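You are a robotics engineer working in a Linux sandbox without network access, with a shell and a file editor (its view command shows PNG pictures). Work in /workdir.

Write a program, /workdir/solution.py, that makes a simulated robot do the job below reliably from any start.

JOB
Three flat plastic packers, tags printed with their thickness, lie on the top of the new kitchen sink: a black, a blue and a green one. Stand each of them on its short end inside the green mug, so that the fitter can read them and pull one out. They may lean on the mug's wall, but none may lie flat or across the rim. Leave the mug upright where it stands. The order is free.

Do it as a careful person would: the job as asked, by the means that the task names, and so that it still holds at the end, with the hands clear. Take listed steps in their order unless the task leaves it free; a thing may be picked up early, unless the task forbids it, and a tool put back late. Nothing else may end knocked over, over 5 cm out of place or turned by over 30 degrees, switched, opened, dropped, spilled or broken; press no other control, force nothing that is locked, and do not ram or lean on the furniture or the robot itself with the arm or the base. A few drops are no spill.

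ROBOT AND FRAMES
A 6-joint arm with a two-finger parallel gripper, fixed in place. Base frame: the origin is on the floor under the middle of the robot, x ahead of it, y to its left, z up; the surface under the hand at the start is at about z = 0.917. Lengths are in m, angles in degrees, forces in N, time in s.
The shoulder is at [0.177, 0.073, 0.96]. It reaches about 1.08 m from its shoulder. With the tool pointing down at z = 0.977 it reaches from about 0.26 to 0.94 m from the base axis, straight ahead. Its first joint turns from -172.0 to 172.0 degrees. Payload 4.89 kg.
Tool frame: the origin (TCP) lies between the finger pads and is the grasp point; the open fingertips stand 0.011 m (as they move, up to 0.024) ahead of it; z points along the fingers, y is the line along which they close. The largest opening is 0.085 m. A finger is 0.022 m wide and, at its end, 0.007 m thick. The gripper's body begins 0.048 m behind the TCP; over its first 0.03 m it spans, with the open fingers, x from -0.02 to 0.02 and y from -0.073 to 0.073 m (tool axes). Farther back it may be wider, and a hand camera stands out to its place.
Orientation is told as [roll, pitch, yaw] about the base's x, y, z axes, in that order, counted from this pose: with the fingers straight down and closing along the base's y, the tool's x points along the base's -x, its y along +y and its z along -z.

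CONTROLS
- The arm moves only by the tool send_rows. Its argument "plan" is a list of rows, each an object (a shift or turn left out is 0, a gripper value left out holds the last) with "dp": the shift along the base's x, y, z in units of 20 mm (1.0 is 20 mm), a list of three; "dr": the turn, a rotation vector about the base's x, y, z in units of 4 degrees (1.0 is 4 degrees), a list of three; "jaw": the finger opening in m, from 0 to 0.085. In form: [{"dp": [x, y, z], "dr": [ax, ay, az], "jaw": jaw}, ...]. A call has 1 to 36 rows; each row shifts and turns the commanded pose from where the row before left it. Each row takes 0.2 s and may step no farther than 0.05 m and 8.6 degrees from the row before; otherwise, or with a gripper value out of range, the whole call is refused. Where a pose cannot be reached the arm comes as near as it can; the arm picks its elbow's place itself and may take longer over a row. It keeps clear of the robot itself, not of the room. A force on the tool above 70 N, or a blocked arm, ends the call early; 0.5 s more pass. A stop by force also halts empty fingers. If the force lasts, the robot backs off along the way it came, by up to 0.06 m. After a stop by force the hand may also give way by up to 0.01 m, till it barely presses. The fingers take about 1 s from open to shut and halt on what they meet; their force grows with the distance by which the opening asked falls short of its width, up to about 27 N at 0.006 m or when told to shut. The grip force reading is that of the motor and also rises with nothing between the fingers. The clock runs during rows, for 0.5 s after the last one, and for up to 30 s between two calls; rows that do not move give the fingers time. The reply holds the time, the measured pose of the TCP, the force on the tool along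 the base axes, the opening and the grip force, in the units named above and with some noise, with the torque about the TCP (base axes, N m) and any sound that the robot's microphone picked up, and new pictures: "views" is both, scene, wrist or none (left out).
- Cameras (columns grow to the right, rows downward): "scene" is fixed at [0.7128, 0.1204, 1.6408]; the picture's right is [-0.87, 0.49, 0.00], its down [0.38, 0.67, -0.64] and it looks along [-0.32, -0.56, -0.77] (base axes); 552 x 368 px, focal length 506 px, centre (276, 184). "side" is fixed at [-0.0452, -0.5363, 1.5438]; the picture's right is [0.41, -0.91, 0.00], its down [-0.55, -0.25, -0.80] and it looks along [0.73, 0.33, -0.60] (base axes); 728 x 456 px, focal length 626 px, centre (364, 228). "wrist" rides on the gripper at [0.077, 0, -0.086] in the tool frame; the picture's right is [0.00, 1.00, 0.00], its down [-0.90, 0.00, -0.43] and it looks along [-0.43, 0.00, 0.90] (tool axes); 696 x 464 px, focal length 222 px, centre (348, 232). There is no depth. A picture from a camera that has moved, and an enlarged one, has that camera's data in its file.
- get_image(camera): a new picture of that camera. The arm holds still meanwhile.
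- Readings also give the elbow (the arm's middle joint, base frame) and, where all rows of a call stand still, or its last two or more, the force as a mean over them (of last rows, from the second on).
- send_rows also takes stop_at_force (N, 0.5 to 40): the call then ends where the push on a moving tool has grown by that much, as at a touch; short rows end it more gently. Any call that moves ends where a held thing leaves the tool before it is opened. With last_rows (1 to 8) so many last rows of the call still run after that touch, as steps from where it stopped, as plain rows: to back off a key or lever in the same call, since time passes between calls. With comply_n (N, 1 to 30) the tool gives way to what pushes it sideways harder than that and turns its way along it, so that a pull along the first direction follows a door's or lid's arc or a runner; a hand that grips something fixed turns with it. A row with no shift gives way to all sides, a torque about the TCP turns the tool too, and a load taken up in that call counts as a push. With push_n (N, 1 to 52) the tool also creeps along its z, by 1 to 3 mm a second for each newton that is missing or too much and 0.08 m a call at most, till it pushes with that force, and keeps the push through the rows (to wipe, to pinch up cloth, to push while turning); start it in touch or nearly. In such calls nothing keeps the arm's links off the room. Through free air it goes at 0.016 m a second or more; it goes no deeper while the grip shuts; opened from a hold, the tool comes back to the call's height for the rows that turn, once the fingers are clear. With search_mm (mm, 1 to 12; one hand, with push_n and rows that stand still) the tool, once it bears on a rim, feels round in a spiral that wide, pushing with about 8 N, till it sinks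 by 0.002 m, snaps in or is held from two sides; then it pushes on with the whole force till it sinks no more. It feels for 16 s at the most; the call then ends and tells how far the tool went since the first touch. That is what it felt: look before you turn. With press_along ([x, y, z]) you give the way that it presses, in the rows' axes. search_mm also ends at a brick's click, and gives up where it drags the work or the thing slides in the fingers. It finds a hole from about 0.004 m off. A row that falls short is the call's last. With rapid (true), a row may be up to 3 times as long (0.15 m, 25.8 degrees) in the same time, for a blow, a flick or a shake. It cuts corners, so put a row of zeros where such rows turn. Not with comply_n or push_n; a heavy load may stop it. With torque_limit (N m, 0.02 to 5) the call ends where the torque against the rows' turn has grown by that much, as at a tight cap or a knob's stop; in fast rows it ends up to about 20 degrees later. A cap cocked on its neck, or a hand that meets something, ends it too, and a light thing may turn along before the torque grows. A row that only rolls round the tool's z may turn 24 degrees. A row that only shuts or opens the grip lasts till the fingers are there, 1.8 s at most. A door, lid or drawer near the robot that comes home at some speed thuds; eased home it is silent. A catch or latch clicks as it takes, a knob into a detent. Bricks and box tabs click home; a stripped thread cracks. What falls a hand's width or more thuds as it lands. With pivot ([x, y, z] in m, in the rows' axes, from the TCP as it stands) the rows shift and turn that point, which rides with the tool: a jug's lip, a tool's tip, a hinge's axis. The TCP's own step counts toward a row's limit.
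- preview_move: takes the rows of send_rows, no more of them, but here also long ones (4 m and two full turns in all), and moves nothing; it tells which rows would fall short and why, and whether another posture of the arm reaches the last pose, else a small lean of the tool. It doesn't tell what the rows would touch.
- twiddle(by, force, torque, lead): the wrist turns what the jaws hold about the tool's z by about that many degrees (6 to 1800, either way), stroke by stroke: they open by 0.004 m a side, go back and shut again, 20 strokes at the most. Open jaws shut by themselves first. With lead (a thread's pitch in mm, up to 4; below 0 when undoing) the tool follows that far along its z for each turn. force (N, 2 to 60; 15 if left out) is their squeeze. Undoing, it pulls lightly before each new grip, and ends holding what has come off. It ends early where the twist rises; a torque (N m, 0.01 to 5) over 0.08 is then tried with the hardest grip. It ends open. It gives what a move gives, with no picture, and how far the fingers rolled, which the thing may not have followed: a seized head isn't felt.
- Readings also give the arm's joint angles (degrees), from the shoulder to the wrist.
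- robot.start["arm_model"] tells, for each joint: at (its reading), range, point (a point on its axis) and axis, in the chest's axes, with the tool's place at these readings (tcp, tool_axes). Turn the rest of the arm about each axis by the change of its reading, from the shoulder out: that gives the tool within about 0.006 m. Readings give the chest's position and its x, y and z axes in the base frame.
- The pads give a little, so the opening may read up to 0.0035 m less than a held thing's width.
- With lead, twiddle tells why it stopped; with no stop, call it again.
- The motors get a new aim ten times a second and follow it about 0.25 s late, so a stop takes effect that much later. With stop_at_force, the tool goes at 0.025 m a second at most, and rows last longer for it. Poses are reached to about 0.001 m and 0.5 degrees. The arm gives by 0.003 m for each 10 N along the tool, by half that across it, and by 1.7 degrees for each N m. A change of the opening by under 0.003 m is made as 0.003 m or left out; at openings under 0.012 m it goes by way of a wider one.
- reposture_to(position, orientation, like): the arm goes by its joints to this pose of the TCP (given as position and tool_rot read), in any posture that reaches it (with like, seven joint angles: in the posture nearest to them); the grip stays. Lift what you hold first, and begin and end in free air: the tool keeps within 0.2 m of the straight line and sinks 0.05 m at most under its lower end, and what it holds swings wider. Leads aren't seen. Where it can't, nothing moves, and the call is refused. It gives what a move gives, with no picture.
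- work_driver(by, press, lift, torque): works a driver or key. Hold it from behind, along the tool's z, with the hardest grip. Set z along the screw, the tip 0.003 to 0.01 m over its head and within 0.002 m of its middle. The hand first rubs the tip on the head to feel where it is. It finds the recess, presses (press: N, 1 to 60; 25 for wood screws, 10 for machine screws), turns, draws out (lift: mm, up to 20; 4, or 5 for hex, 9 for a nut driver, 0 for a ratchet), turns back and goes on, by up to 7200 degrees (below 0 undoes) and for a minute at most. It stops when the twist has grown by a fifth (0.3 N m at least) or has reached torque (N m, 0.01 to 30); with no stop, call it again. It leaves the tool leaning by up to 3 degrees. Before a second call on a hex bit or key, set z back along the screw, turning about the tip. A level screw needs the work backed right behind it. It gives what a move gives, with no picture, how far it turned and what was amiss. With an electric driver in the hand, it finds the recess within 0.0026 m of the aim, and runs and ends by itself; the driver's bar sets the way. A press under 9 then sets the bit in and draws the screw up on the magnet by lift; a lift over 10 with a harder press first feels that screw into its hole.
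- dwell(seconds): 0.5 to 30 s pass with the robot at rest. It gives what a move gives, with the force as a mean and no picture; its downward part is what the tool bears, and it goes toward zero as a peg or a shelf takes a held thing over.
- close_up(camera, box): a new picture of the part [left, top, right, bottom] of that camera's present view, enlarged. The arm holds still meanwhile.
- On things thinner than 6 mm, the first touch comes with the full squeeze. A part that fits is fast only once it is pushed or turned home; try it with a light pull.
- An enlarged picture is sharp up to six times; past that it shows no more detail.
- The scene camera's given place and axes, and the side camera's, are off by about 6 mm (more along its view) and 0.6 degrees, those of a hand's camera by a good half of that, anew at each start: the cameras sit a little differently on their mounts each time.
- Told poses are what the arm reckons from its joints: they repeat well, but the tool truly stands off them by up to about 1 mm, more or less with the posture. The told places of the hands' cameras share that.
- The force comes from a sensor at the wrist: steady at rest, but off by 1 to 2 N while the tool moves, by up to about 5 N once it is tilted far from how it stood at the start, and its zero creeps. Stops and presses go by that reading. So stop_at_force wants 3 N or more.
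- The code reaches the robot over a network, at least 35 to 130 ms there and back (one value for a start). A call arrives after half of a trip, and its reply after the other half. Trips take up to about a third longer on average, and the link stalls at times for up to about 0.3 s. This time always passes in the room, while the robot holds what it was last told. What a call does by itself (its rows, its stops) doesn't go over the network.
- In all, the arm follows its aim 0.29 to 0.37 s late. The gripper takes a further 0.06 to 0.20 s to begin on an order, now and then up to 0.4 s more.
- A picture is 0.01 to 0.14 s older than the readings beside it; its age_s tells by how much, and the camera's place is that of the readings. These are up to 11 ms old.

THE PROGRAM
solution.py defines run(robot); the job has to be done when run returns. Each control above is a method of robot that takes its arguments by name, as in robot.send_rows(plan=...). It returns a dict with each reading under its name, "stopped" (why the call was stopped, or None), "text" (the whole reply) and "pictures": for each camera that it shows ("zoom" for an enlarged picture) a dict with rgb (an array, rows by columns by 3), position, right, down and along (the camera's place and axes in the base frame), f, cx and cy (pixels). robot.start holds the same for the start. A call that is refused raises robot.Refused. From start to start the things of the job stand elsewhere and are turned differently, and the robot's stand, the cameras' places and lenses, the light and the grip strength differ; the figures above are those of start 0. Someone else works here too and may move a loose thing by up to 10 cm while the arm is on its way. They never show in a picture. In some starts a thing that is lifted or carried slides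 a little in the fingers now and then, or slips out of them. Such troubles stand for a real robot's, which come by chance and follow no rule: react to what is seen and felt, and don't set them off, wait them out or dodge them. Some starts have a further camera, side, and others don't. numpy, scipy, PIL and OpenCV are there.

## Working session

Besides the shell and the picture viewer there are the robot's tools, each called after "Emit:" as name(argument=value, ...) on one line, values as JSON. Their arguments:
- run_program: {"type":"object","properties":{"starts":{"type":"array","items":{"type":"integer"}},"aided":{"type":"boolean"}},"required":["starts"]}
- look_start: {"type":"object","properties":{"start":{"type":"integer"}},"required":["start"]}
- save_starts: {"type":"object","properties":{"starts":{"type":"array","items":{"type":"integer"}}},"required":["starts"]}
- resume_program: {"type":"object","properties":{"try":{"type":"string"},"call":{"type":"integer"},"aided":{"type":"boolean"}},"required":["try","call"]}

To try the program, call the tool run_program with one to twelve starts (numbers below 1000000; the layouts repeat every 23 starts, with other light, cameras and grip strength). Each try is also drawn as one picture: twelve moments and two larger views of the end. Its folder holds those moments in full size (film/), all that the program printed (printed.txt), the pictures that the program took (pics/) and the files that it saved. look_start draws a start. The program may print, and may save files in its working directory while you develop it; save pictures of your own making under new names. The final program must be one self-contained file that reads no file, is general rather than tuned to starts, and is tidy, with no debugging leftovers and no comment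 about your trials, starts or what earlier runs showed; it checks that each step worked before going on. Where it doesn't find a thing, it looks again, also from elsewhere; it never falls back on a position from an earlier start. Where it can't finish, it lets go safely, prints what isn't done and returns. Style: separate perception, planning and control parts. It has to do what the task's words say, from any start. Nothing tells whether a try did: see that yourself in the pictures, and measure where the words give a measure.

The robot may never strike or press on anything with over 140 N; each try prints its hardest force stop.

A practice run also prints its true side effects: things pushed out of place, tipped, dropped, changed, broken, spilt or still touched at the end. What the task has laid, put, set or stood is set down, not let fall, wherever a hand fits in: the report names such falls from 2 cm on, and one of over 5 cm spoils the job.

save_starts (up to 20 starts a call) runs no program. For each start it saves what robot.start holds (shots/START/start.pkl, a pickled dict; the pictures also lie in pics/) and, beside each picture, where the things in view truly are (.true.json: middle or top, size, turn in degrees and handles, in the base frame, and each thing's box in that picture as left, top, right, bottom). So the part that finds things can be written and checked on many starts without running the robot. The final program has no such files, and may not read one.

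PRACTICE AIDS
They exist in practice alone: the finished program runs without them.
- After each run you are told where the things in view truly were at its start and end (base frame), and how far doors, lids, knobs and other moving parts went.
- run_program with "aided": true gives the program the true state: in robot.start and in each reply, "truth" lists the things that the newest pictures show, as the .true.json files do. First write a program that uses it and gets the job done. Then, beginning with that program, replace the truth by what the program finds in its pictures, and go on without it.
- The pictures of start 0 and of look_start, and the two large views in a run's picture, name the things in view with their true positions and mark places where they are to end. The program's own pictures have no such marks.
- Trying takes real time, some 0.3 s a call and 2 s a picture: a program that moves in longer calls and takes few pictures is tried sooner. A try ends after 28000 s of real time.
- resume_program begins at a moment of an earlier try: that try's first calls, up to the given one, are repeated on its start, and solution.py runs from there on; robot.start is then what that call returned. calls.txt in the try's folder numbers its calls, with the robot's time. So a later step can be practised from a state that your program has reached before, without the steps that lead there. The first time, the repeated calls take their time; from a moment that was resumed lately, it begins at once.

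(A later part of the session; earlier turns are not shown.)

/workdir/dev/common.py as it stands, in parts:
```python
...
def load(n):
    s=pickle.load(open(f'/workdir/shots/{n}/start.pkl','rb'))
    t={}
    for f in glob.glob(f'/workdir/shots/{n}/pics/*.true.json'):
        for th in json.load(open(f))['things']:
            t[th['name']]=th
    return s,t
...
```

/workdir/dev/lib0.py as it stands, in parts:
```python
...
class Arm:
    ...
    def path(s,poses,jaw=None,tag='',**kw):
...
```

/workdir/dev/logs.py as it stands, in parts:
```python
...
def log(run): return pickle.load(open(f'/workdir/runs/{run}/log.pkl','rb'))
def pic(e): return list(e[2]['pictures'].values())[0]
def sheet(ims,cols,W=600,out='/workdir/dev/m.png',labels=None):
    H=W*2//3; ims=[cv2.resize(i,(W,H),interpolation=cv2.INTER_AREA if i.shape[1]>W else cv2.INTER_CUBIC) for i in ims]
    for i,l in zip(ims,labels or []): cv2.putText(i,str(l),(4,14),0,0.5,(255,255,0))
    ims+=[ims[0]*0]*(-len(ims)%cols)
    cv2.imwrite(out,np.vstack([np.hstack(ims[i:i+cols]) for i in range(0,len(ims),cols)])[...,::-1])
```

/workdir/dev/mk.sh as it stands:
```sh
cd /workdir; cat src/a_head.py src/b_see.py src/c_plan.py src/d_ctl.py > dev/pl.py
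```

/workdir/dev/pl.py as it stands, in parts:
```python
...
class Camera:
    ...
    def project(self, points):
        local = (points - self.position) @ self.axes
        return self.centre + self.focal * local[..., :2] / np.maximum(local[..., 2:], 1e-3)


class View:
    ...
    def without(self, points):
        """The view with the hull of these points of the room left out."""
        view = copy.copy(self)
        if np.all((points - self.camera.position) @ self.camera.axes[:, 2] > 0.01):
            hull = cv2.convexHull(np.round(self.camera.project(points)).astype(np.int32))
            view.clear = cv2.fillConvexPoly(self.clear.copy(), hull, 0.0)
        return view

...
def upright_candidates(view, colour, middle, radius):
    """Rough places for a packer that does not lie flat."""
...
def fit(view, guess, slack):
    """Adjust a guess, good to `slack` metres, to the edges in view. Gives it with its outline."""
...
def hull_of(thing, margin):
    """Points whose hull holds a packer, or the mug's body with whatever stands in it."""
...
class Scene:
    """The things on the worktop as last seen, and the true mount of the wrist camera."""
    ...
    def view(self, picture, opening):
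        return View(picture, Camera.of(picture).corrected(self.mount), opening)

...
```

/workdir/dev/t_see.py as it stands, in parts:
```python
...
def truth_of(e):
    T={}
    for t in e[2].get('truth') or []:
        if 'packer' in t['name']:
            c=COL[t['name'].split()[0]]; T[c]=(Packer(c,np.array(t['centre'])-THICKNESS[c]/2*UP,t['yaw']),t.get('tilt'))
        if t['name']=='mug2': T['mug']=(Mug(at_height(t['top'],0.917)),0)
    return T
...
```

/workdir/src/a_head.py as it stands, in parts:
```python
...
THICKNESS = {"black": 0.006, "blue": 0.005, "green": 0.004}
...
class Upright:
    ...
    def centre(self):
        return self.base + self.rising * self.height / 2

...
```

```bash
cd /workdir && cat src/e_job.py; for f in dev/spy.py dev/drop.py dev/sum.py dev/logs.py dev/t_z.py dev/ed.py dev/t_y.py; do echo "### $f"; cat $f; done
```

```text
# =============================================================================
# The job
# =============================================================================

ORDER = ("green", "blue", "black")
MAX_SETBACKS = 16
MAX_SKEW = 10.0
OVERVIEW = dict(tilt=-20, height=0.19, ahead=-0.10)
SIDE_VIEW = dict(tilt=10, height=0.14, ahead=0.03)
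MUG_VIEW = dict(tilt=-50, height=0.19, ahead=-0.07)


class Setback(Exception):
    """A step did not work; the message tells how."""


class Job:
    def __init__(self, robot):
        self.robot = robot
        self.hand = Hand(robot)
        self.scene = Scene(robot.start)
        self.placed = []
        self.packer = None      # the one being worked on, as it last lay
        self.hold = None
        self.facing = None      # the side of the mug from which it is filled
        self.failed = []        # packers as they lay, with the hand's azimuth at a failed pick
        self.pick_azimuth = None

    @property
    def wanted(self):
        """The names of the things that should be on the worktop."""
        busy = self.placed + ([self.hold.colour] if self.hold else [])
        return [MUG] + [colour for colour in ORDER if colour not in busy]

    @property
    def missing(self):
        return [name for name in self.wanted if name not in self.scene.sightings]

    @property
    def planner(self):
        scene = self.scene
        spots = [thing.centre for thing in scene.things.values()] + [scene.middle]
        return Planner(self.hand.model, Room(scene.worktop, level_distance(spots).max() + 0.06, scene.mug))

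    @property
    def state(self):
        return self.hand.pose, self.hand.joints

    def take(self, route, opening=None):
        if route is None:
            raise Setback("there is no clear way for the arm")
        if not self.hand.follow(route.path, opening):
            raise Setback(self.hand.reply["stopped"] or "the arm fell short")

    # --- Looking ------------------------------------------------------------

    def look(self, names=None):
        """Update the things from a new wrist picture. Gives the names of those that it shows."""
        return self.scene.observe(self.scene.view(self.hand.picture("wrist"), self.hand.opening),
                                  names or self.wanted)

    def look_from(self, target, sides, stance, names=None):
        route = self.planner.look(*self.state, target, sides, **stance)
        if route is None:
            return []
        self.take(route, FULL_OPENING)
        return self.look(names)

    def overview(self, names=None):
        """Look along the worktop, with the mug showing between the fingers."""
        scene, side = self.scene, 0.0
        if scene.mug is not None:
            side = np.clip(wrap(azimuth_of(scene.mug.centre - scene.middle) - azimuth_of(scene.middle)),
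                           -45, 45)
        return self.look_from(scene.middle, [side, 0], OVERVIEW, names)

    def survey(self):
        """Find the things, and the wrist camera's mount from three views of them."""
        scene, pictures = self.scene, self.robot.start["pictures"]
        for camera in ("scene", "side"):
            if camera in pictures:
                scene.things.update(scene.glance(pictures[camera], set(self.wanted) - set(scene.things)))
        scene.centre_on_packers()
        self.overview()
        self.look_around()
        scene.centre_on_packers()
        for side in sorted((-1, 1), key=lambda side: abs(wrap(
                azimuth_of(scene.middle) + 180 + 75 * side - self.hand.pose.azimuth))):
            self.look_from(scene.middle, [75 * side, 55 * side], SIDE_VIEW)
        if not scene.calibrate():
            raise Setback("the things were not seen well enough")

    def look_around(self):
        """Look from several sides, and wherever the scene camera hints, until nothing is missing."""
        scene = self.scene
        for side in (60, -60, 120, -120):
            if self.missing:
                for name, thing in scene.glance(self.hand.picture("scene"), self.missing).items():
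                    if name in self.missing:
                        self.look_from(thing.centre, [side, 0, -side],
                                       MUG_VIEW if name == MUG else SIDE_VIEW)
            if self.missing:
                self.look_from(scene.middle, [side], dict(SIDE_VIEW, height=0.18))

    def look_into_mug(self, sides):
        """Count the missing packers that show in the mug as placed."""
        for side in sides:
            if self.missing and MUG in self.look_from(self.scene.mug.centre, [side], MUG_VIEW):
                self.placed += self.seen_in_mug(self.missing)

    def seen_in_mug(self, colours):
        view = self.scene.view(self.hand.picture("wrist"), self.hand.opening)
        if not self.scene.observe(view, [MUG]):
            return []
        return [colour for colour in colours if shows_in_mug(view, self.scene.mug, colour)]

    def account_for_missing(self):
        """Find what is missing. A packer may have fallen into the mug, or lie under another."""
        if self.missing:
            self.overview()
        if MUG in self.missing:
            self.look_around()
        if MUG in self.missing:
            raise Setback("the mug can't be found")
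        self.look_into_mug([0])
        if not self.scene.packers():
            self.look_around()
            self.look_into_mug([45, -45])

    # --- Picking ------------------------------------------------------------

    def plan_grasp(self, packer):
        ends = [toward for toward in (packer.azimuth, packer.azimuth + 180)
                if not any(not packer.differs(tried, 0.008, 8) and abs(wrap(toward - end)) < 90
                           for tried, end in self.failed)]
        grasp = self.planner.grasp(*self.state, packer, self.scene.packers(but=packer.colour),
                                   self.scene.middle, ends)
        return grasp if grasp is not None and grasp.room > 0.001 else None

    def choose(self):
        """The packer to take next and how; without a grasp it has to be slid aside first."""
        latest = self.packer and self.packer.colour
        packers = sorted((packer for packer in self.scene.packers() if not self.scene.covered(packer)),
                         key=lambda packer: (packer.colour != latest, ORDER.index(packer.colour)))
        for packer in packers:
            grasp = self.plan_grasp(packer)
            if grasp is not None:
                return packer, grasp
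        return packers[0], None

    def look_again(self, shift, turn):
        """Make sure that the packer still lies within these bounds. Gives how far it has shifted."""
        before = self.packer
        if before.colour not in self.look():
            self.scene.forget(before.colour)
        self.packer = self.scene.things.get(before.colour, before)
        if self.packer is before or self.packer.differs(before, shift, turn):
            raise Setback("it is not where it was")
        return self.packer.centre - before.centre

    def pick(self, grasp):
        """Feel for the worktop astride the packer, pinch the packer and lift it."""
        hand, scene = self.hand, self.scene
        self.take(grasp.route, APPROACH_OPENING)
        pose = grasp.pose.shifted(self.look_again(0.004, 3.0))
        self.pick_azimuth = pose.azimuth
        hand.move(pose.shifted((HOVER - 0.010) * UP))
        if not hand.feel(pose.shifted(0.005 * UP), 0.003):
            self.look_again(0.003, 3.0)
            hand.feel(pose.shifted(-0.006 * UP), 0.001)
        hand.rest()
        height = hand.pose.to_base(fingertip_edge(APPROACH_OPENING))[2] - scene.worktop
        if height > 0.002:
            self.failed.append((self.packer, pose.azimuth))
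            raise Setback("a fingertip came down on something")

        hand.move(pose.shifted((max(height, -0.002) + FINGERTIP_CLEARANCE) * UP))
        hand.set_jaws(GRIP)
        hand.rest()
        if not hand.holding:
            hand.set_jaws(APPROACH_OPENING)
            self.failed.append((self.packer, pose.azimuth))
            raise Setback("the fingers did not get hold of it")
        self.hold = expected_hold(self.packer, hand.pose)
        scene.forget(self.packer.colour)
        hand.move(hand.pose.shifted(CARRY * UP), 0.008)
        self.check_hold()

    def slide_aside(self):
        """Press on a packer that can't be pinched where it lies, and slide it into the open."""
        hand, scene, packer = self.hand, self.scene, self.packer
        drag = self.planner.drag(*self.state, packer, scene.packers(but=packer.colour), scene.middle)
        if drag is None:
            raise Setback("the hand can't get at it")
        self.take(drag.route, APPROACH_OPENING)
        self.look_again(0.008, 10.0)
        hand.set_jaws(DRAG_OPENING)
        if hand.feel(drag.poses[0].shifted(-0.004 * UP), 0.002):
            rise = hand.pose.position[2] - drag.poses[0].position[2]
            hand.follow([pose.shifted(rise * UP) for pose in drag.poses[:1] * 4 + drag.poses],
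                        push_n=DRAG_FORCE)
        hand.move(hand.pose.shifted(HOVER * UP), 0.008)
        scene.forget(packer.colour)

    # --- Placing ------------------------------------------------------------

    def check_hold(self, with_mug=False):
        """Make sure that the packer is still held, and measure how. Tells whether the mug was seen."""
        hand, scene = self.hand, self.scene
        if not hand.holding:
            raise Setback("it slipped out of the fingers")
        picture = hand.picture("wrist")
        self.hold = measure_hold(scene.hand_view(picture, hand.opening), self.hold) or self.hold
        if abs(self.hold.skew) > MAX_SKEW:
            raise Setback("it sits askew in the fingers")
        if not with_mug:
            return False
        view = scene.view(picture, hand.opening).without(hand.pose.to_base(hull_of(self.hold, 0.003)))
        mug = scene.mug
        seen = bool(scene.observe(view, [MUG]))
        scene.things.setdefault(MUG, mug)
        return seen

    def carry(self):
        """Bring the packer over the mug, hanging plumb, with both of them freshly measured."""
        hand, scene = self.hand, self.scene
        facing = azimuth_of(scene.mug.centre) + 180 if self.facing is None else self.facing
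        self.take(self.planner.carry(*self.state, self.hold, scene.middle, facing))
        self.check_hold(with_mug=True)
        for _ in range(4):
            self.take(self.planner.bring(*self.state, self.hold, facing))
            if not self.check_hold(with_mug=True):
                raise Setback("the mug is not where it was")
            goal = entry_pose(self.hold, scene.mug, hand.pose.azimuth)
            if np.linalg.norm(goal.position - hand.pose.position) < 0.012:
                return
        raise Setback("it does not stay over the mug")

    def lower(self, slot):
        """Lower the packer into a slot until it touches. Gives the height of its foot over the floor."""
        hand, mug, azimuth = self.hand, self.scene.mug, self.hand.pose.azimuth
        top = MUG_HEIGHT - MUG_FLOOR + ENTRY
        hand.move(insertion(self.hold, mug, azimuth, slot, [top])[0])
        for heights in (np.arange(top, 0.007, -0.004), np.arange(0.007, -0.008, -0.001)):
            if not hand.follow(insertion(self.hold, mug, azimuth, slot, heights), stop_at_force=TOUCH_FORCE):
                break
        return hand.pose.to_base(self.hold.foot)[2] - mug.centre[2] - MUG_FLOOR

    def stand(self):
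        """Set the packer on the mug's floor, let it go and see that it stays."""
        hand, scene = self.hand, self.scene
        usual = SLOTS[len(self.placed)]
        for slot in (usual, Slot(usual.foot - 0.008, usual.lean), Slot(-0.018, 4), Slot(0.018, 2)):
            height = self.lower(slot)
            if height < 0.012 or not hand.holding:
                break
            back = np.arange(height, MUG_HEIGHT - MUG_FLOOR + ENTRY + 0.008, 0.008)
            hand.follow(insertion(self.hold, scene.mug, hand.pose.azimuth, slot, back))
            self.check_hold(with_mug=True)
        else:
            raise Setback("it does not go down into the mug")

        hold, azimuth = self.hold, hand.pose.azimuth
        hand.set_jaws(RELEASE_OPENING)
        self.hold, self.facing = None, azimuth
        hand.rest()
        hand.move(hand.pose.shifted(-0.035 * hand.pose.axes[:, 2] + 0.01 * UP), 0.008)
        hand.move(entry_pose(hold, scene.mug, azimuth).shifted(0.02 * heading(azimuth) - 0.01 * UP),
                  opening=FULL_OPENING)
        if not self.seen_in_mug([hold.colour]):
            raise Setback("it does not show in the mug")
        self.placed.append(hold.colour)

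    def put_down(self):
        """Lay the held packer back where it was; it is to be taken in another way next time."""
        hand = self.hand
        self.failed.append((self.packer, self.pick_azimuth))
        route = self.planner.put_down(*self.state, self.hold, self.packer.centre)
        if route is not None:
            hand.follow(route.path)
        hand.feel(hand.pose.shifted(-0.15 * UP), 0.003)
        hand.set_jaws(APPROACH_OPENING)
        self.hold = None
        hand.move(hand.pose.shifted(HOVER * UP), 0.008)

    # --- The whole ----------------------------------------------------------

    def recover(self):
        """Get the hand empty and off the worktop after a setback."""
        hand = self.hand
        hand.rest()
        if self.hold is not None and hand.holding:
            self.put_down()
        self.hold = None
        short = self.scene.worktop + HOVER - hand.pose.to_base(fingertip_edge(hand.opening))[2]
        if short > 0.003:
            hand.move(hand.pose.shifted(short * UP), 0.008)

    def worktop_is_clear(self):
        """Draw back and look whether any packer still lies about."""
        self.overview([MUG, *ORDER])
        self.placed = [colour for colour in self.placed if colour not in self.scene.things]
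        return not self.scene.packers()

    def step(self):
        """Do the next piece of work. Tells whether there was none left."""
        if not self.scene.calibrated:
            self.survey()
        self.account_for_missing()
        if not self.scene.packers():
            return self.worktop_is_clear()
        self.packer, grasp = self.choose()
        if grasp is None:
            self.slide_aside()
        else:
            self.pick(grasp)
            self.carry()
            self.stand()
        return False

    def do(self):
        for _ in range(len(ORDER) + MAX_SETBACKS):
            try:
                if self.step():
                    return
            except (Setback, self.robot.Refused) as setback:
                print(f"Setback ({self.packer.colour if self.packer else 'survey'}): {setback}")
                self.recover()


def run(robot):
    job = Job(robot)
    job.do()
    left = [colour for colour in ORDER if colour not in job.placed]
    print(f"Not seen standing in the mug: {', '.join(left)}" if left
          else "All three packers stand in the mug.")
### dev/spy.py


import pickle, time as _time
_COL={'six':'black','five':'blue','four':'green'}
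class Spy:
    def __init__(s,robot): s.r=robot; s.start=robot.start; s.log=[]; s.last=robot.start; s.truth={}; s.lines=[]; s.Refused=robot.Refused; s.note(robot.start); s.n=0
    def note(s,r):
        for t in r.get('truth') or []: s.truth[t['name']]=t
    def where(s):
        import sys
        f=sys._getframe(2); names=[]
        while f:
            if isinstance(f.f_locals.get('self'),Job): names.append(f.f_code.co_name)
            f=f.f_back
        return '/'.join(n for n in names[::-1] if n not in('do','step','take','w'))
    def __getattr__(s,name):
        f=getattr(s.r,name)
        def g(**kw):
            tag=s.where(); r=f(**kw); s.note(r); s.n+=1
            if 'time_s' in r:
                s.last=r
                s.lines.append(' '.join(map(str,(s.n,tag,name[:5],len(kw.get('plan',[])),r['time_s'],r['position'],r['tool_rot'],'F',r['contact_force'],'w',r['gripper_width'],r['grasp_force'],r['stopped'] or '', [l for l in r['text'].split('\n') if 'sound' in l or 'heard' in l or 'short' in l] or ''))))
            if r.get('pictures'):
                s.log.append((tag,s.last,r)); s.lines.append('%d %s picture %d'%(s.n,tag,len(s.log)-1))
            return r
        return g
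_run=run
def _tr(spy,name):
    for k,v in spy.truth.items():
        if (name==MUG and k=='mug2') or _COL.get(k.split()[0])==name: return v
def run(robot):
    spy=Spy(robot); so=Scene.observe; ch=Job.check_hold; _print=print
    def observe(self,view,names):
        sh=so(self,view,names); o=[]
        for n in names:
            t=self.things.get(n); v=_tr(spy,n)
            if t is None: o.append(n+':LOST'); continue
            o.append('%s%s%s'%(n,'' if n in sh else '(old)',t.centre[:2].round(4))+('' if n==MUG else '%.1f'%t.azimuth)+('' if v is None else ' e%.1f'%(1e3*level_distance(t.centre,v.get('centre',v.get('top'))))))
        spy.lines.append('      SEE '+'; '.join(o)); spy.mount=self.mount; return sh
    def w(self,*a,**k):
        old=self.hold; r=ch(self,*a,**k); h=self.hold; v=_tr(spy,h.colour); p=self.hand.pose
        c=p.to_base(h.centre+h.axes[:,2]*THICKNESS[h.colour]/2)
        spy.lines.append('      HOLD %s %s %.1f sk%.1f'%('KEPT' if h is old else '',(h.centre*1e3).round(1),h.angle,h.skew)+('' if v is None else ' err %s tilt %s vs %.1f'%(((c-v['centre'])*1e3).round(1),v.get('tilt'),abs(90-h.angle-p.tilt))))
        return r
    Scene.observe=observe; Job.check_hold=w
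    def pr(*a): spy.lines.append('>>> '+' '.join(map(str,a))); _print(spy.last['time_s'],*a)
    globals()['print']=pr
    try: _run(spy)
    finally:
        open('log.txt','w').write('\n'.join(spy.lines)+'\nmount %s\n'%getattr(spy,'mount',None))
        pickle.dump(spy.log,open('log.pkl','wb')); pickle.dump(getattr(spy,'mount',None),open('mount.pkl','wb'))
        globals()['print']=_print; Scene.observe=so; Job.check_hold=ch
### dev/drop.py

# test harness: let each packer fall once on the way to the mug
_take=Job.take; _dropped=set()
def _take2(self,route,opening=None):
    if route is not None and self.hold is not None and self.hold.colour not in _dropped and level_distance(route.path[-1].to_base(self.hold.foot),self.scene.mug.centre)<0.01:
        _dropped.add(self.hold.colour)
        rng=np.random.default_rng(int(abs(self.hand.pose.position[0])*1e4)); want=rng.uniform(*DROP)
        feet=np.array([p.to_base(self.hold.foot) for p in route.path]); d=level_distance(feet,self.scene.mug.centre)+10*(feet[-1,2]-feet[:,2]>0.002)
        k=int(np.argmin(np.abs(d-want))); p=route.path[k]; p=p.shifted((want-d[k])*unit(at_height(feet[0]-feet[-1],0)))
        self.hand.follow(route.path[:k]+[p]); self.hand.set_jaws(0.04); self.hand.set_jaws(0.02); self.hand.picture('scene')
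        raise Setback('TEST DROP at %.3f'%want)
    return _take(self,route,opening)
Job.take=_take2
### dev/sum.py
import sys,glob,re,pickle,os,numpy as np
for r in sorted(glob.glob('/workdir/runs/%s_*'%sys.argv[1]),key=lambda r:int(r.split('start')[1])):
    if not os.path.exists(r+'/log.txt'): continue
    t=open(r+'/log.txt').read().split('\n'); print('==',r.split('/')[-1])
    for l in t:
        if l.startswith('>>>') and 'All three' not in l: print('  ',l[:200])
        elif 'HOLD' in l:
            m=re.search(r'\] ([-\d.]+)',l); e=re.search(r'err \[(.*?)\]',l)
            if 'KEPT' in l or abs(float(m[1])-55)>3.5 or (e and np.abs(np.array(e[1].split(),float)).max()>3): print('  ',l.strip())
        elif 'SEE' in l:
            if any(float(x)>6 for x in re.findall(r' e([\d.]+)',l)) and t.index(l)>10: print('  ',t.index(l),l.strip()[:200])
        elif 'stopped' in l and 'changed by as much' not in l or 'sound' in l or 'heard' in l: print('  ',l[:260])
### dev/logs.py
import pickle,glob,numpy as np,cv2
def log(run): return pickle.load(open(f'/workdir/runs/{run}/log.pkl','rb'))
def pic(e): return list(e[2]['pictures'].values())[0]
def sheet(ims,cols,W=600,out='/workdir/dev/m.png',labels=None):
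    H=W*2//3; ims=[cv2.resize(i,(W,H),interpolation=cv2.INTER_AREA if i.shape[1]>W else cv2.INTER_CUBIC) for i in ims]
    for i,l in zip(ims,labels or []): cv2.putText(i,str(l),(4,14),0,0.5,(255,255,0))
    ims+=[ims[0]*0]*(-len(ims)%cols)
    cv2.imwrite(out,np.vstack([np.hstack(ims[i:i+cols]) for i in range(0,len(ims),cols)])[...,::-1])
### dev/t_z.py
import sys,re; sys.path.insert(0,'/workdir/dev')
from t_see import *
from common import load
D=pickle.load(open('dev/inmug.pkl','rb')); R={}
for r,k,tag,p,m,mug,inside in D:
    view=View(p,Camera.of(p).corrected(m),0.085)
    R.setdefault(('stand' in tag,inside,bool(shows_in_mug(view,mug,'black'))),[]).append((r,k))
for k,v in sorted(R.items()): print('stand,inside,shown',k,len(v),v[:3])
for r,c,ks in (('009_start0','green',None),('009_start21','black',None),('009_start10','blue',None),('009_start22','black',[30,31])):
    L=log(r); m=pickle.load(open(f'/workdir/runs/{r}/mount.pkl','rb')); T={}; sc=Scene(load(0)[0]); sc.mount=m; n=0; seen=set()
    for k,e in enumerate(L):
        T.update(truth_of(e))
        if 'mug' not in T: continue
        if k<3: sc.middle=np.mean([T[x][0].centre for x in THICKNESS if x in T],0)
        sc.things={'mug':T['mug'][0]}
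        key=tuple(np.round(e[1]['position'],2))
        if 'wrist' in e[2]['pictures'] and 'account' in e[0] and c in T and T[c][0].centre[2]>0.922 and level_distance(T[c][0].centre,sc.mug.centre)>0.04 and key not in seen:
            seen.add(key); v=sc.view(pic(e),0.085); t0=time.time(); u=sc.find_upright(v,c)
            print(r,k,e[0][20:50],'%.1fs'%(time.time()-t0),u and (u.centre.round(3),round(u.azimuth),u.height,round(u.lean)),T[c][0].centre,T[c][0].azimuth,[t for t in e[2]['truth'] if COL.get(t['name'].split()[0])==c and 0])
### dev/ed.py
def sub(path,old,new):
    s=open(path).read(); assert s.count(old)==1,(path,old[:60],s.count(old)); open(path,'w').write(s.replace(old,new))
def between(path,a,b,new):
    s=open(path).read(); i=s.index(a); j=s.index(b,i) if b else len(s); open(path,'w').write(s[:i]+new+s[j:])
A,B,C,D,J=['/workdir/src/%s.py'%n for n in('a_head','b_see','c_plan','d_ctl','e_job')]
### dev/t_y.py
import sys; sys.path.insert(0,'/workdir/dev')
from t_see import *
ims=[]
for r in sys.argv[1:]:
    for e in log(r):
        m=truth_of(e).get('mug',[locals().get('m')])[0]
        if e[0].endswith('stand/seen_in_mug'):
            c=Camera.of(pic(e)); u=c.project(m.centre+0.08*UP).round().astype(int)
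            im=np.pad(pic(e)['rgb'],((200,200),(200,200),(0,0)))
            ims.append(im[u[1]+200-80:u[1]+200+80,u[0]+200-120:u[0]+200+120])
sheet(ims,3,W=450)
```

```bash
cd /workdir && cat dev/t_see.py dev/t_x.py dev/common.py dev/t_plan.py; sh dev/mk.sh; python3 dev/t_z.py
```

```text
import sys,time,os; sys.path.insert(0,'/workdir/dev')
from logs import *
from pl import *
COL={'six':'black','five':'blue','four':'green'}
def truth_of(e):
    T={}
    for t in e[2].get('truth') or []:
        if 'packer' in t['name']:
            c=COL[t['name'].split()[0]]; T[c]=(Packer(c,np.array(t['centre'])-THICKNESS[c]/2*UP,t['yaw']),t.get('tilt'))
        if t['name']=='mug2': T['mug']=(Mug(at_height(t['top'],0.917)),0)
    return T
RUNS=[r for r in sorted(os.listdir('/workdir/runs')) if r[:3] in('004','005')]
if __name__=='__main__':
  for r in RUNS[:int(sys.argv[1])]:
    L=log(r)
    for e in L:
        if not e[0].startswith(('survey',)): continue
        p=pic(e); v=View(p,Camera.of(p),e[1]['gripper_width']); T=truth_of(e); out=[]
        mid=np.array([0.58,-0.38,0.917]); t0=time.time()
        for c in ('black','blue','green','mug'):
            C=mug_candidates(v,mid,0.35) if c=='mug' else packer_candidates(v,c,mid,0.3)
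            o=c+('' if c in T else '?')+':'
            for g,s in C:
                f,ol=fit(v,g,[0.01,0.01]+([] if c=='mug' else [10]),0.008)
                sup=ol.support(v.camera,f)
                err=level_distance(f.centre,T[c][0].centre)*1e3 if c in T else -1
                o+=' [%.2f %d/%d e%.0f]'%(s,len(sup),len(ol.points),err)
            out.append(o)
        print(r[4:],'%.1fs'%(time.time()-t0),' '.join(out))
import sys,re; sys.path.insert(0,'/workdir/dev')
from t_see import *
np.set_printoptions(suppress=True,linewidth=220)
L=log('009_start22'); print([t for t in L[30][2]['truth'] if 'six' in t['name']])
D=[]
for r in sorted(os.listdir('/workdir/runs')):
    if r[:3] not in ('006','007','008','009'): continue
    L=log(r); m=pickle.load(open(f'/workdir/runs/{r}/mount.pkl','rb')); T={}
    # where each packer is: use the next truth that lists it
    TT=[truth_of(e) for e in L]
    for k,e in enumerate(L):
        T.update(TT[k])
        if not e[0].endswith('seen_in_mug'): continue
        v=View(pic(e),Camera.of(pic(e)).corrected(m),0.085); mug=fit(v,T['mug'][0],0.005)[0]
        b=TT[k].get('black'); inside=b is not None and level_distance(b[0].centre,mug.centre)<0.035
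        D.append((r,k,e[0],pic(e),m,mug,inside))
pickle.dump(D,open('dev/inmug.pkl','wb')); print(len(D),sum(d[-1] for d in D))
import pickle, json, numpy as np, glob
def load(n):
    s=pickle.load(open(f'/workdir/shots/{n}/start.pkl','rb'))
    t={}
    for f in glob.glob(f'/workdir/shots/{n}/pics/*.true.json'):
        for th in json.load(open(f))['things']:
            t[th['name']]=th
    return s,t
import cv2
def proj(c,P):
    P=np.asarray(P,float)-c['position']
    z=P@c['along']
    return np.stack([c['cx']+c['f']*(P@c['right'])/z, c['cy']+c['f']*(P@c['down'])/z],-1), z
D=np.array([1,-1,0])/2**.5; S=np.array([1,1,0])/2**.5
def rect(c,z=0.917,res=0.002,d0=0.3,d1=1.15,s0=-0.15,s1=0.55):
    dd,ss=np.meshgrid(np.arange(d1,d0,-res),np.arange(s1,s0,-res),indexing='ij')
    P=dd[...,None]*D+ss[...,None]*S+np.array([0,0,z])
    uv,zz=proj(c,P); uv[zz<0]=-10
    return cv2.remap(c['rgb'],(uv[...,0]-.5).astype('f4'),(uv[...,1]-.5).astype('f4'),cv2.INTER_LINEAR)
import sys,time; sys.path.insert(0,'/workdir/dev')
from common import load
from pl import *
COL={'six':'black','five':'blue','four':'green'}
def truth(n):
    t={}
    for m in (n%23,n%23+23):
        try: t.update(load(m)[1])
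        except Exception: pass
    P={COL[k.split()[0]]:Packer(COL[k.split()[0]],at_height(v['centre'],0.917),v['yaw']) for k,v in t.items() if 'packer' in k}
    return P,Mug(at_height(t['mug2']['top'],0.917))
if __name__=='__main__':
  for n in range(23):
    s,_=load(n); P,mug=truth(n); t0=time.time()
    model=ArmModel(s); room=Room(0.917,max(level_distance(mug.centre),max(level_distance(p.centre) for p in P.values()))+0.06,mug)
    pl=Planner(model,room); pose=Pose.read(s); q=model.joints_of(s)
    mid=np.mean([p.centre for p in P.values()],0); out=[]
    s0=wrap(azimuth_of(mid-mug.centre)-azimuth_of(mid)-180)
    for side,ti,he,ah in ((s0,-20,0.19,-0.10),(75,10,0.13,0.03),(-75,10,0.13,0.03)):
        r=pl.look(pose,q,mid,[side],ti,he,ah)
        if r is None: out.append('LOOK?'); continue
        pose,q=r.path[-1],r.joints; out.append('L%d'%(len(r.path)))
    out.append('s0=%.0f dm=%.2f'%(s0,level_distance(mid,mug.centre)))
    for c in ('green','blue','black'):
        p=P.pop(c)
        g=pl.grasp(pose,q,p,list(P.values()),mid,[p.azimuth,p.azimuth+180])
        if not g:
            d=pl.drag(pose,q,p,list(P.values()),mid); out.append('NOGRASP drag=%s'%(d is not None)); continue
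        out.append(c+':%.1f'%g.cost)
        out.append('n%d gap%.0f sk%.0f t%.0f'%(len(g.route.path),g.route.gap*1e3,wrap(g.pose.azimuth-p.azimuth,180),g.pose.tilt))
        h=Hold(c,np.zeros(3),90-g.pose.tilt,0.0); h=replace(h,centre=fingertip_edge(0.028)+h.axes[:,0]*0.04)
        facing=azimuth_of(mug.centre)+180
        r=pl.carry(g.route.path[-1],g.route.joints,h,mid,facing)
        if r is None: out.append('NOCARRY'); continue
        out.append('C%d/%.0f'%(len(r.path),r.gap*1e3)); pose,q=r.path[-1],r.joints
        r=pl.bring(pose,q,h,facing); pose,q=r.path[-1],r.joints
        out.append('B%d/%.0f/%.0f |'%(len(r.path),r.gap*1e3,wrap(pose.azimuth-facing)))
    print(n,'%.1fs'%(time.time()-t0),' '.join(out))
stand,inside,shown (False, np.False_, False) 38 [('008_start21', 11), ('008_start21', 20), ('009_start1', 12)]
stand,inside,shown (False, np.True_, False) 5 [('009_start10', 67), ('009_start12', 43), ('009_start19', 48)]
stand,inside,shown (False, np.True_, True) 14 [('007_start14', 69), ('008_start21', 29), ('008_start21', 39)]
stand,inside,shown (True, np.False_, False) 60 [('006_start0', 8), ('006_start0', 14), ('006_start6', 8)]
stand,inside,shown (True, np.True_, False) 1 [('009_start6', 35)]
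stand,inside,shown (True, np.True_, True) 28 [('006_start0', 23), ('006_start6', 22), ('007_start1', 24)]
009_start0 8 overview/look_from/look 0.9s (array([ 0.629, -0.317,  0.931]), 58, 0.028, -2) [ 0.629 -0.319  0.929] -122.0 []
009_start0 10 overview/look_from/look 1.0s (array([ 0.629, -0.317,  0.931]), 58, 0.028, -2) [ 0.629 -0.319  0.929] -122.0 []
009_start21 28 overview/look_from/look 1.0s None [ 0.615 -0.564  0.928] -95.0 []
009_start21 29 look_into_mug/look_from/look 0.8s None [ 0.615 -0.564  0.928] -95.0 []
009_start21 31 overview/look_from/look 0.8s None [ 0.615 -0.564  0.928] -95.0 []
009_start21 34 overview/look_from/look 0.9s None [ 0.615 -0.564  0.928] -95.0 []
009_start21 58 overview/look_from/look 0.8s None [ 0.615 -0.564  0.928] -95.0 []
009_start10 27 overview/look_from/look 0.8s None [ 0.576  -0.576   0.9265] 109.0 []
009_start10 28 look_into_mug/look_from/look 0.9s None [ 0.576  -0.576   0.9265] 109.0 []
009_start10 63 look_around/look_from/look 0.7s None [ 0.575  -0.575   0.9265] 110.0 []
009_start10 65 look_around/look_from/look 0.9s None [ 0.575  -0.575   0.9265] 110.0 []
009_start10 66 look_into_mug/look_from/look 1.0s None [ 0.575  -0.575   0.9265] 110.0 []
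009_start10 68 look_into_mug/look_from/look 0.9s None [ 0.575  -0.575   0.9265] 110.0 []
009_start22 30 overview/look_from/look 0.9s None [ 0.591 -0.432  0.964] -35.0 []
009_start22 31 look_into_mug/look_from/look 0.8s None [ 0.591 -0.432  0.964] -35.0 []
```

```bash
cd /workdir && cat > dev/t_u.py <<'EOF'
import sys; sys.path.insert(0,'/workdir/dev')
from t_see import *
from common import load
ims=[];lab=[]
for r,c,ks in (('009_start21','black',[28,29,33]),('009_start10','blue',[27,28,63]),('009_start22','black',[30,31,32])):
    L=log(r); m=pickle.load(open(f'/workdir/runs/{r}/mount.pkl','rb')); T={}; sc=Scene(load(0)[0]); sc.mount=m
    for k,e in enumerate(L):
        T.update(truth_of(e))
        if k==2: sc.middle=np.mean([T[x][0].centre for x in THICKNESS if x in T],0)
        if k not in ks: continue
        v=sc.view(pic(e),0.085).without(hull_of(T['mug'][0],0.003))
        u=v.camera.project(T[c][0].centre).round().astype(int)
        im=np.pad(pic(e)['rgb'],((300,300),(300,300),(0,0)))
        ims.append(im[u[1]+300-80:u[1]+300+80,u[0]+300-120:u[0]+300+120]); lab.append((r,k))
        out=[]
        for g in upright_candidates(v,c,sc.middle,0.3):
            t,o=fit(v,g,0.008); out.append('%s h%.3f az%.0f l%.0f %s/%d'%(t.centre.round(3),t.height,t.azimuth,t.lean,o.support,len(o.points)))
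        print(r,k,e[0][-30:],T[c][0].centre,T[c][0].azimuth,T[c][1],out)
sheet(ims,3,W=480,labels=lab)
EOF
python3 dev/t_u.py
```

```text
009_start21 28 issing/overview/look_from/look [ 0.615 -0.564  0.928] -95.0 162 ['[ 0.381 -0.368  0.93 ] h0.028 az122 l-16 [4 9 8 2]/48', '[ 0.448 -0.444  0.931] h0.028 az132 l1 [ 5 15  1  8]/48', '[ 0.613 -0.559  0.931] h0.028 az86 l-12 [15 15  3  5]/48', '[ 0.398 -0.336  0.931] h0.028 az165 l12 [3 6 1 8]/48', '[ 0.413 -0.408  0.931] h0.028 az141 l1 [5 7 3 1]/48']
009_start21 29 g/look_into_mug/look_from/look [ 0.615 -0.564  0.928] -95.0 162 ['[ 0.615 -0.558  0.931] h0.028 az89 l7 [16 14  3  1]/48', '[ 0.72  -0.455  0.967] h0.100 az113 l6 [2 2 4 0]/38', '[ 0.649 -0.554  0.931] h0.028 az121 l-10 [8 1 0 6]/48', '[ 0.649 -0.614  0.931] h0.028 az-11 l-3 [6 1 6 6]/48', '[ 0.844 -0.527  0.931] h0.028 az45 l2 [3 8 3 0]/23']
009_start21 33 sing/look_into_mug/seen_in_mug [ 0.615 -0.564  0.928] -95.0 162 ['[ 0.614 -0.561  0.931] h0.028 az89 l7 [16 14  2  0]/48', '[ 0.65  -0.614  0.93 ] h0.028 az-11 l-15 [5 1 7 5]/48', '[ 0.718 -0.45   0.967] h0.100 az119 l3 [3 0 3 0]/48', '[ 0.746 -0.43   0.967] h0.100 az178 l1 [2 1 5 0]/48', '[ 0.842 -0.525  0.931] h0.028 az44 l1 [4 8 3 0]/23']
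009_start10 27 issing/overview/look_from/look [ 0.576  -0.576   0.9265] 109.0 48 ['[ 0.577 -0.583  0.927] h0.028 az108 l42 [ 1 16  8  8]/33', '[ 0.56  -0.537  0.967] h0.100 az60 l-2 [2 9 0 4]/31', '[ 0.756 -0.686  0.931] h0.028 az57 l-3 [4 7 6 0]/22', '[ 0.762 -0.603  0.931] h0.028 az102 l-0 [11  0  0  2]/48', '[ 0.592 -0.566  0.931] h0.028 az149 l-8 [1 6 8 0]/18']
009_start10 28 g/look_into_mug/look_from/look [ 0.576  -0.576   0.9265] 109.0 48 ['[ 0.569 -0.562  0.965] h0.100 az41 l-17 [ 2 14  1  0]/33', '[ 0.552 -0.571  0.931] h0.028 az49 l0 [1 0 0 1]/33', '[ 0.582 -0.585  0.931] h0.028 az110 l4 [4 4 0 2]/25', '[ 0.592 -0.539  0.931] h0.028 az50 l-7 [2 1 0 0]/43', '[ 0.542 -0.533  0.967] h0.100 az73 l-1 [0 1 0 0]/21']
009_start10 63 ing/look_around/look_from/look [ 0.575  -0.575   0.9265] 110.0 47 ['[ 0.336 -0.305  0.966] h0.100 az43 l9 [ 0 14  0  8]/48']
009_start22 30 issing/overview/look_from/look [ 0.591 -0.432  0.964] -35.0 90 ['[ 0.328 -0.364  0.967] h0.100 az-25 l-5 [11 11  3  5]/48', '[ 0.348 -0.388  0.967] h0.100 az80 l6 [11 13  1  0]/48', '[ 0.342 -0.377  0.966] h0.100 az88 l9 [14 10  1  1]/48', '[ 0.364 -0.421  0.966] h0.100 az39 l8 [ 8 12  5  0]/48', '[ 0.392 -0.454  0.967] h0.100 az18 l-6 [4 8 2 2]/48']
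009_start22 31 g/look_into_mug/look_from/look [ 0.591 -0.432  0.964] -35.0 90 ['[ 0.738 -0.654  0.927] h0.028 az41 l-44 [12  5  0  8]/36', '[ 0.729 -0.659  0.929] h0.028 az37 l-31 [13  6  0  3]/40', '[ 0.744 -0.437  0.967] h0.100 az48 l1 [3 5 7 5]/48', '[ 0.679 -0.557  0.931] h0.028 az129 l10 [5 0 4 0]/48', '[ 0.623 -0.5    0.967] h0.100 az34 l2 [0 0 5 0]/48']
009_start22 32 sing/look_into_mug/seen_in_mug [ 0.591 -0.432  0.964] -35.0 90 ['[ 0.741 -0.653  0.927] h0.028 az34 l-44 [12  7  0  6]/36', '[ 0.729 -0.665  0.927] h0.028 az45 l-44 [14  4  3  6]/48', '[ 0.745 -0.437  0.967] h0.100 az55 l1 [2 3 5 5]/48', '[ 0.685 -0.561  0.931] h0.028 az126 l1 [2 3 0 2]/48', '[ 0.61  -0.494  0.93 ] h0.028 az55 l-25 [8 9 8 0]/48']
```

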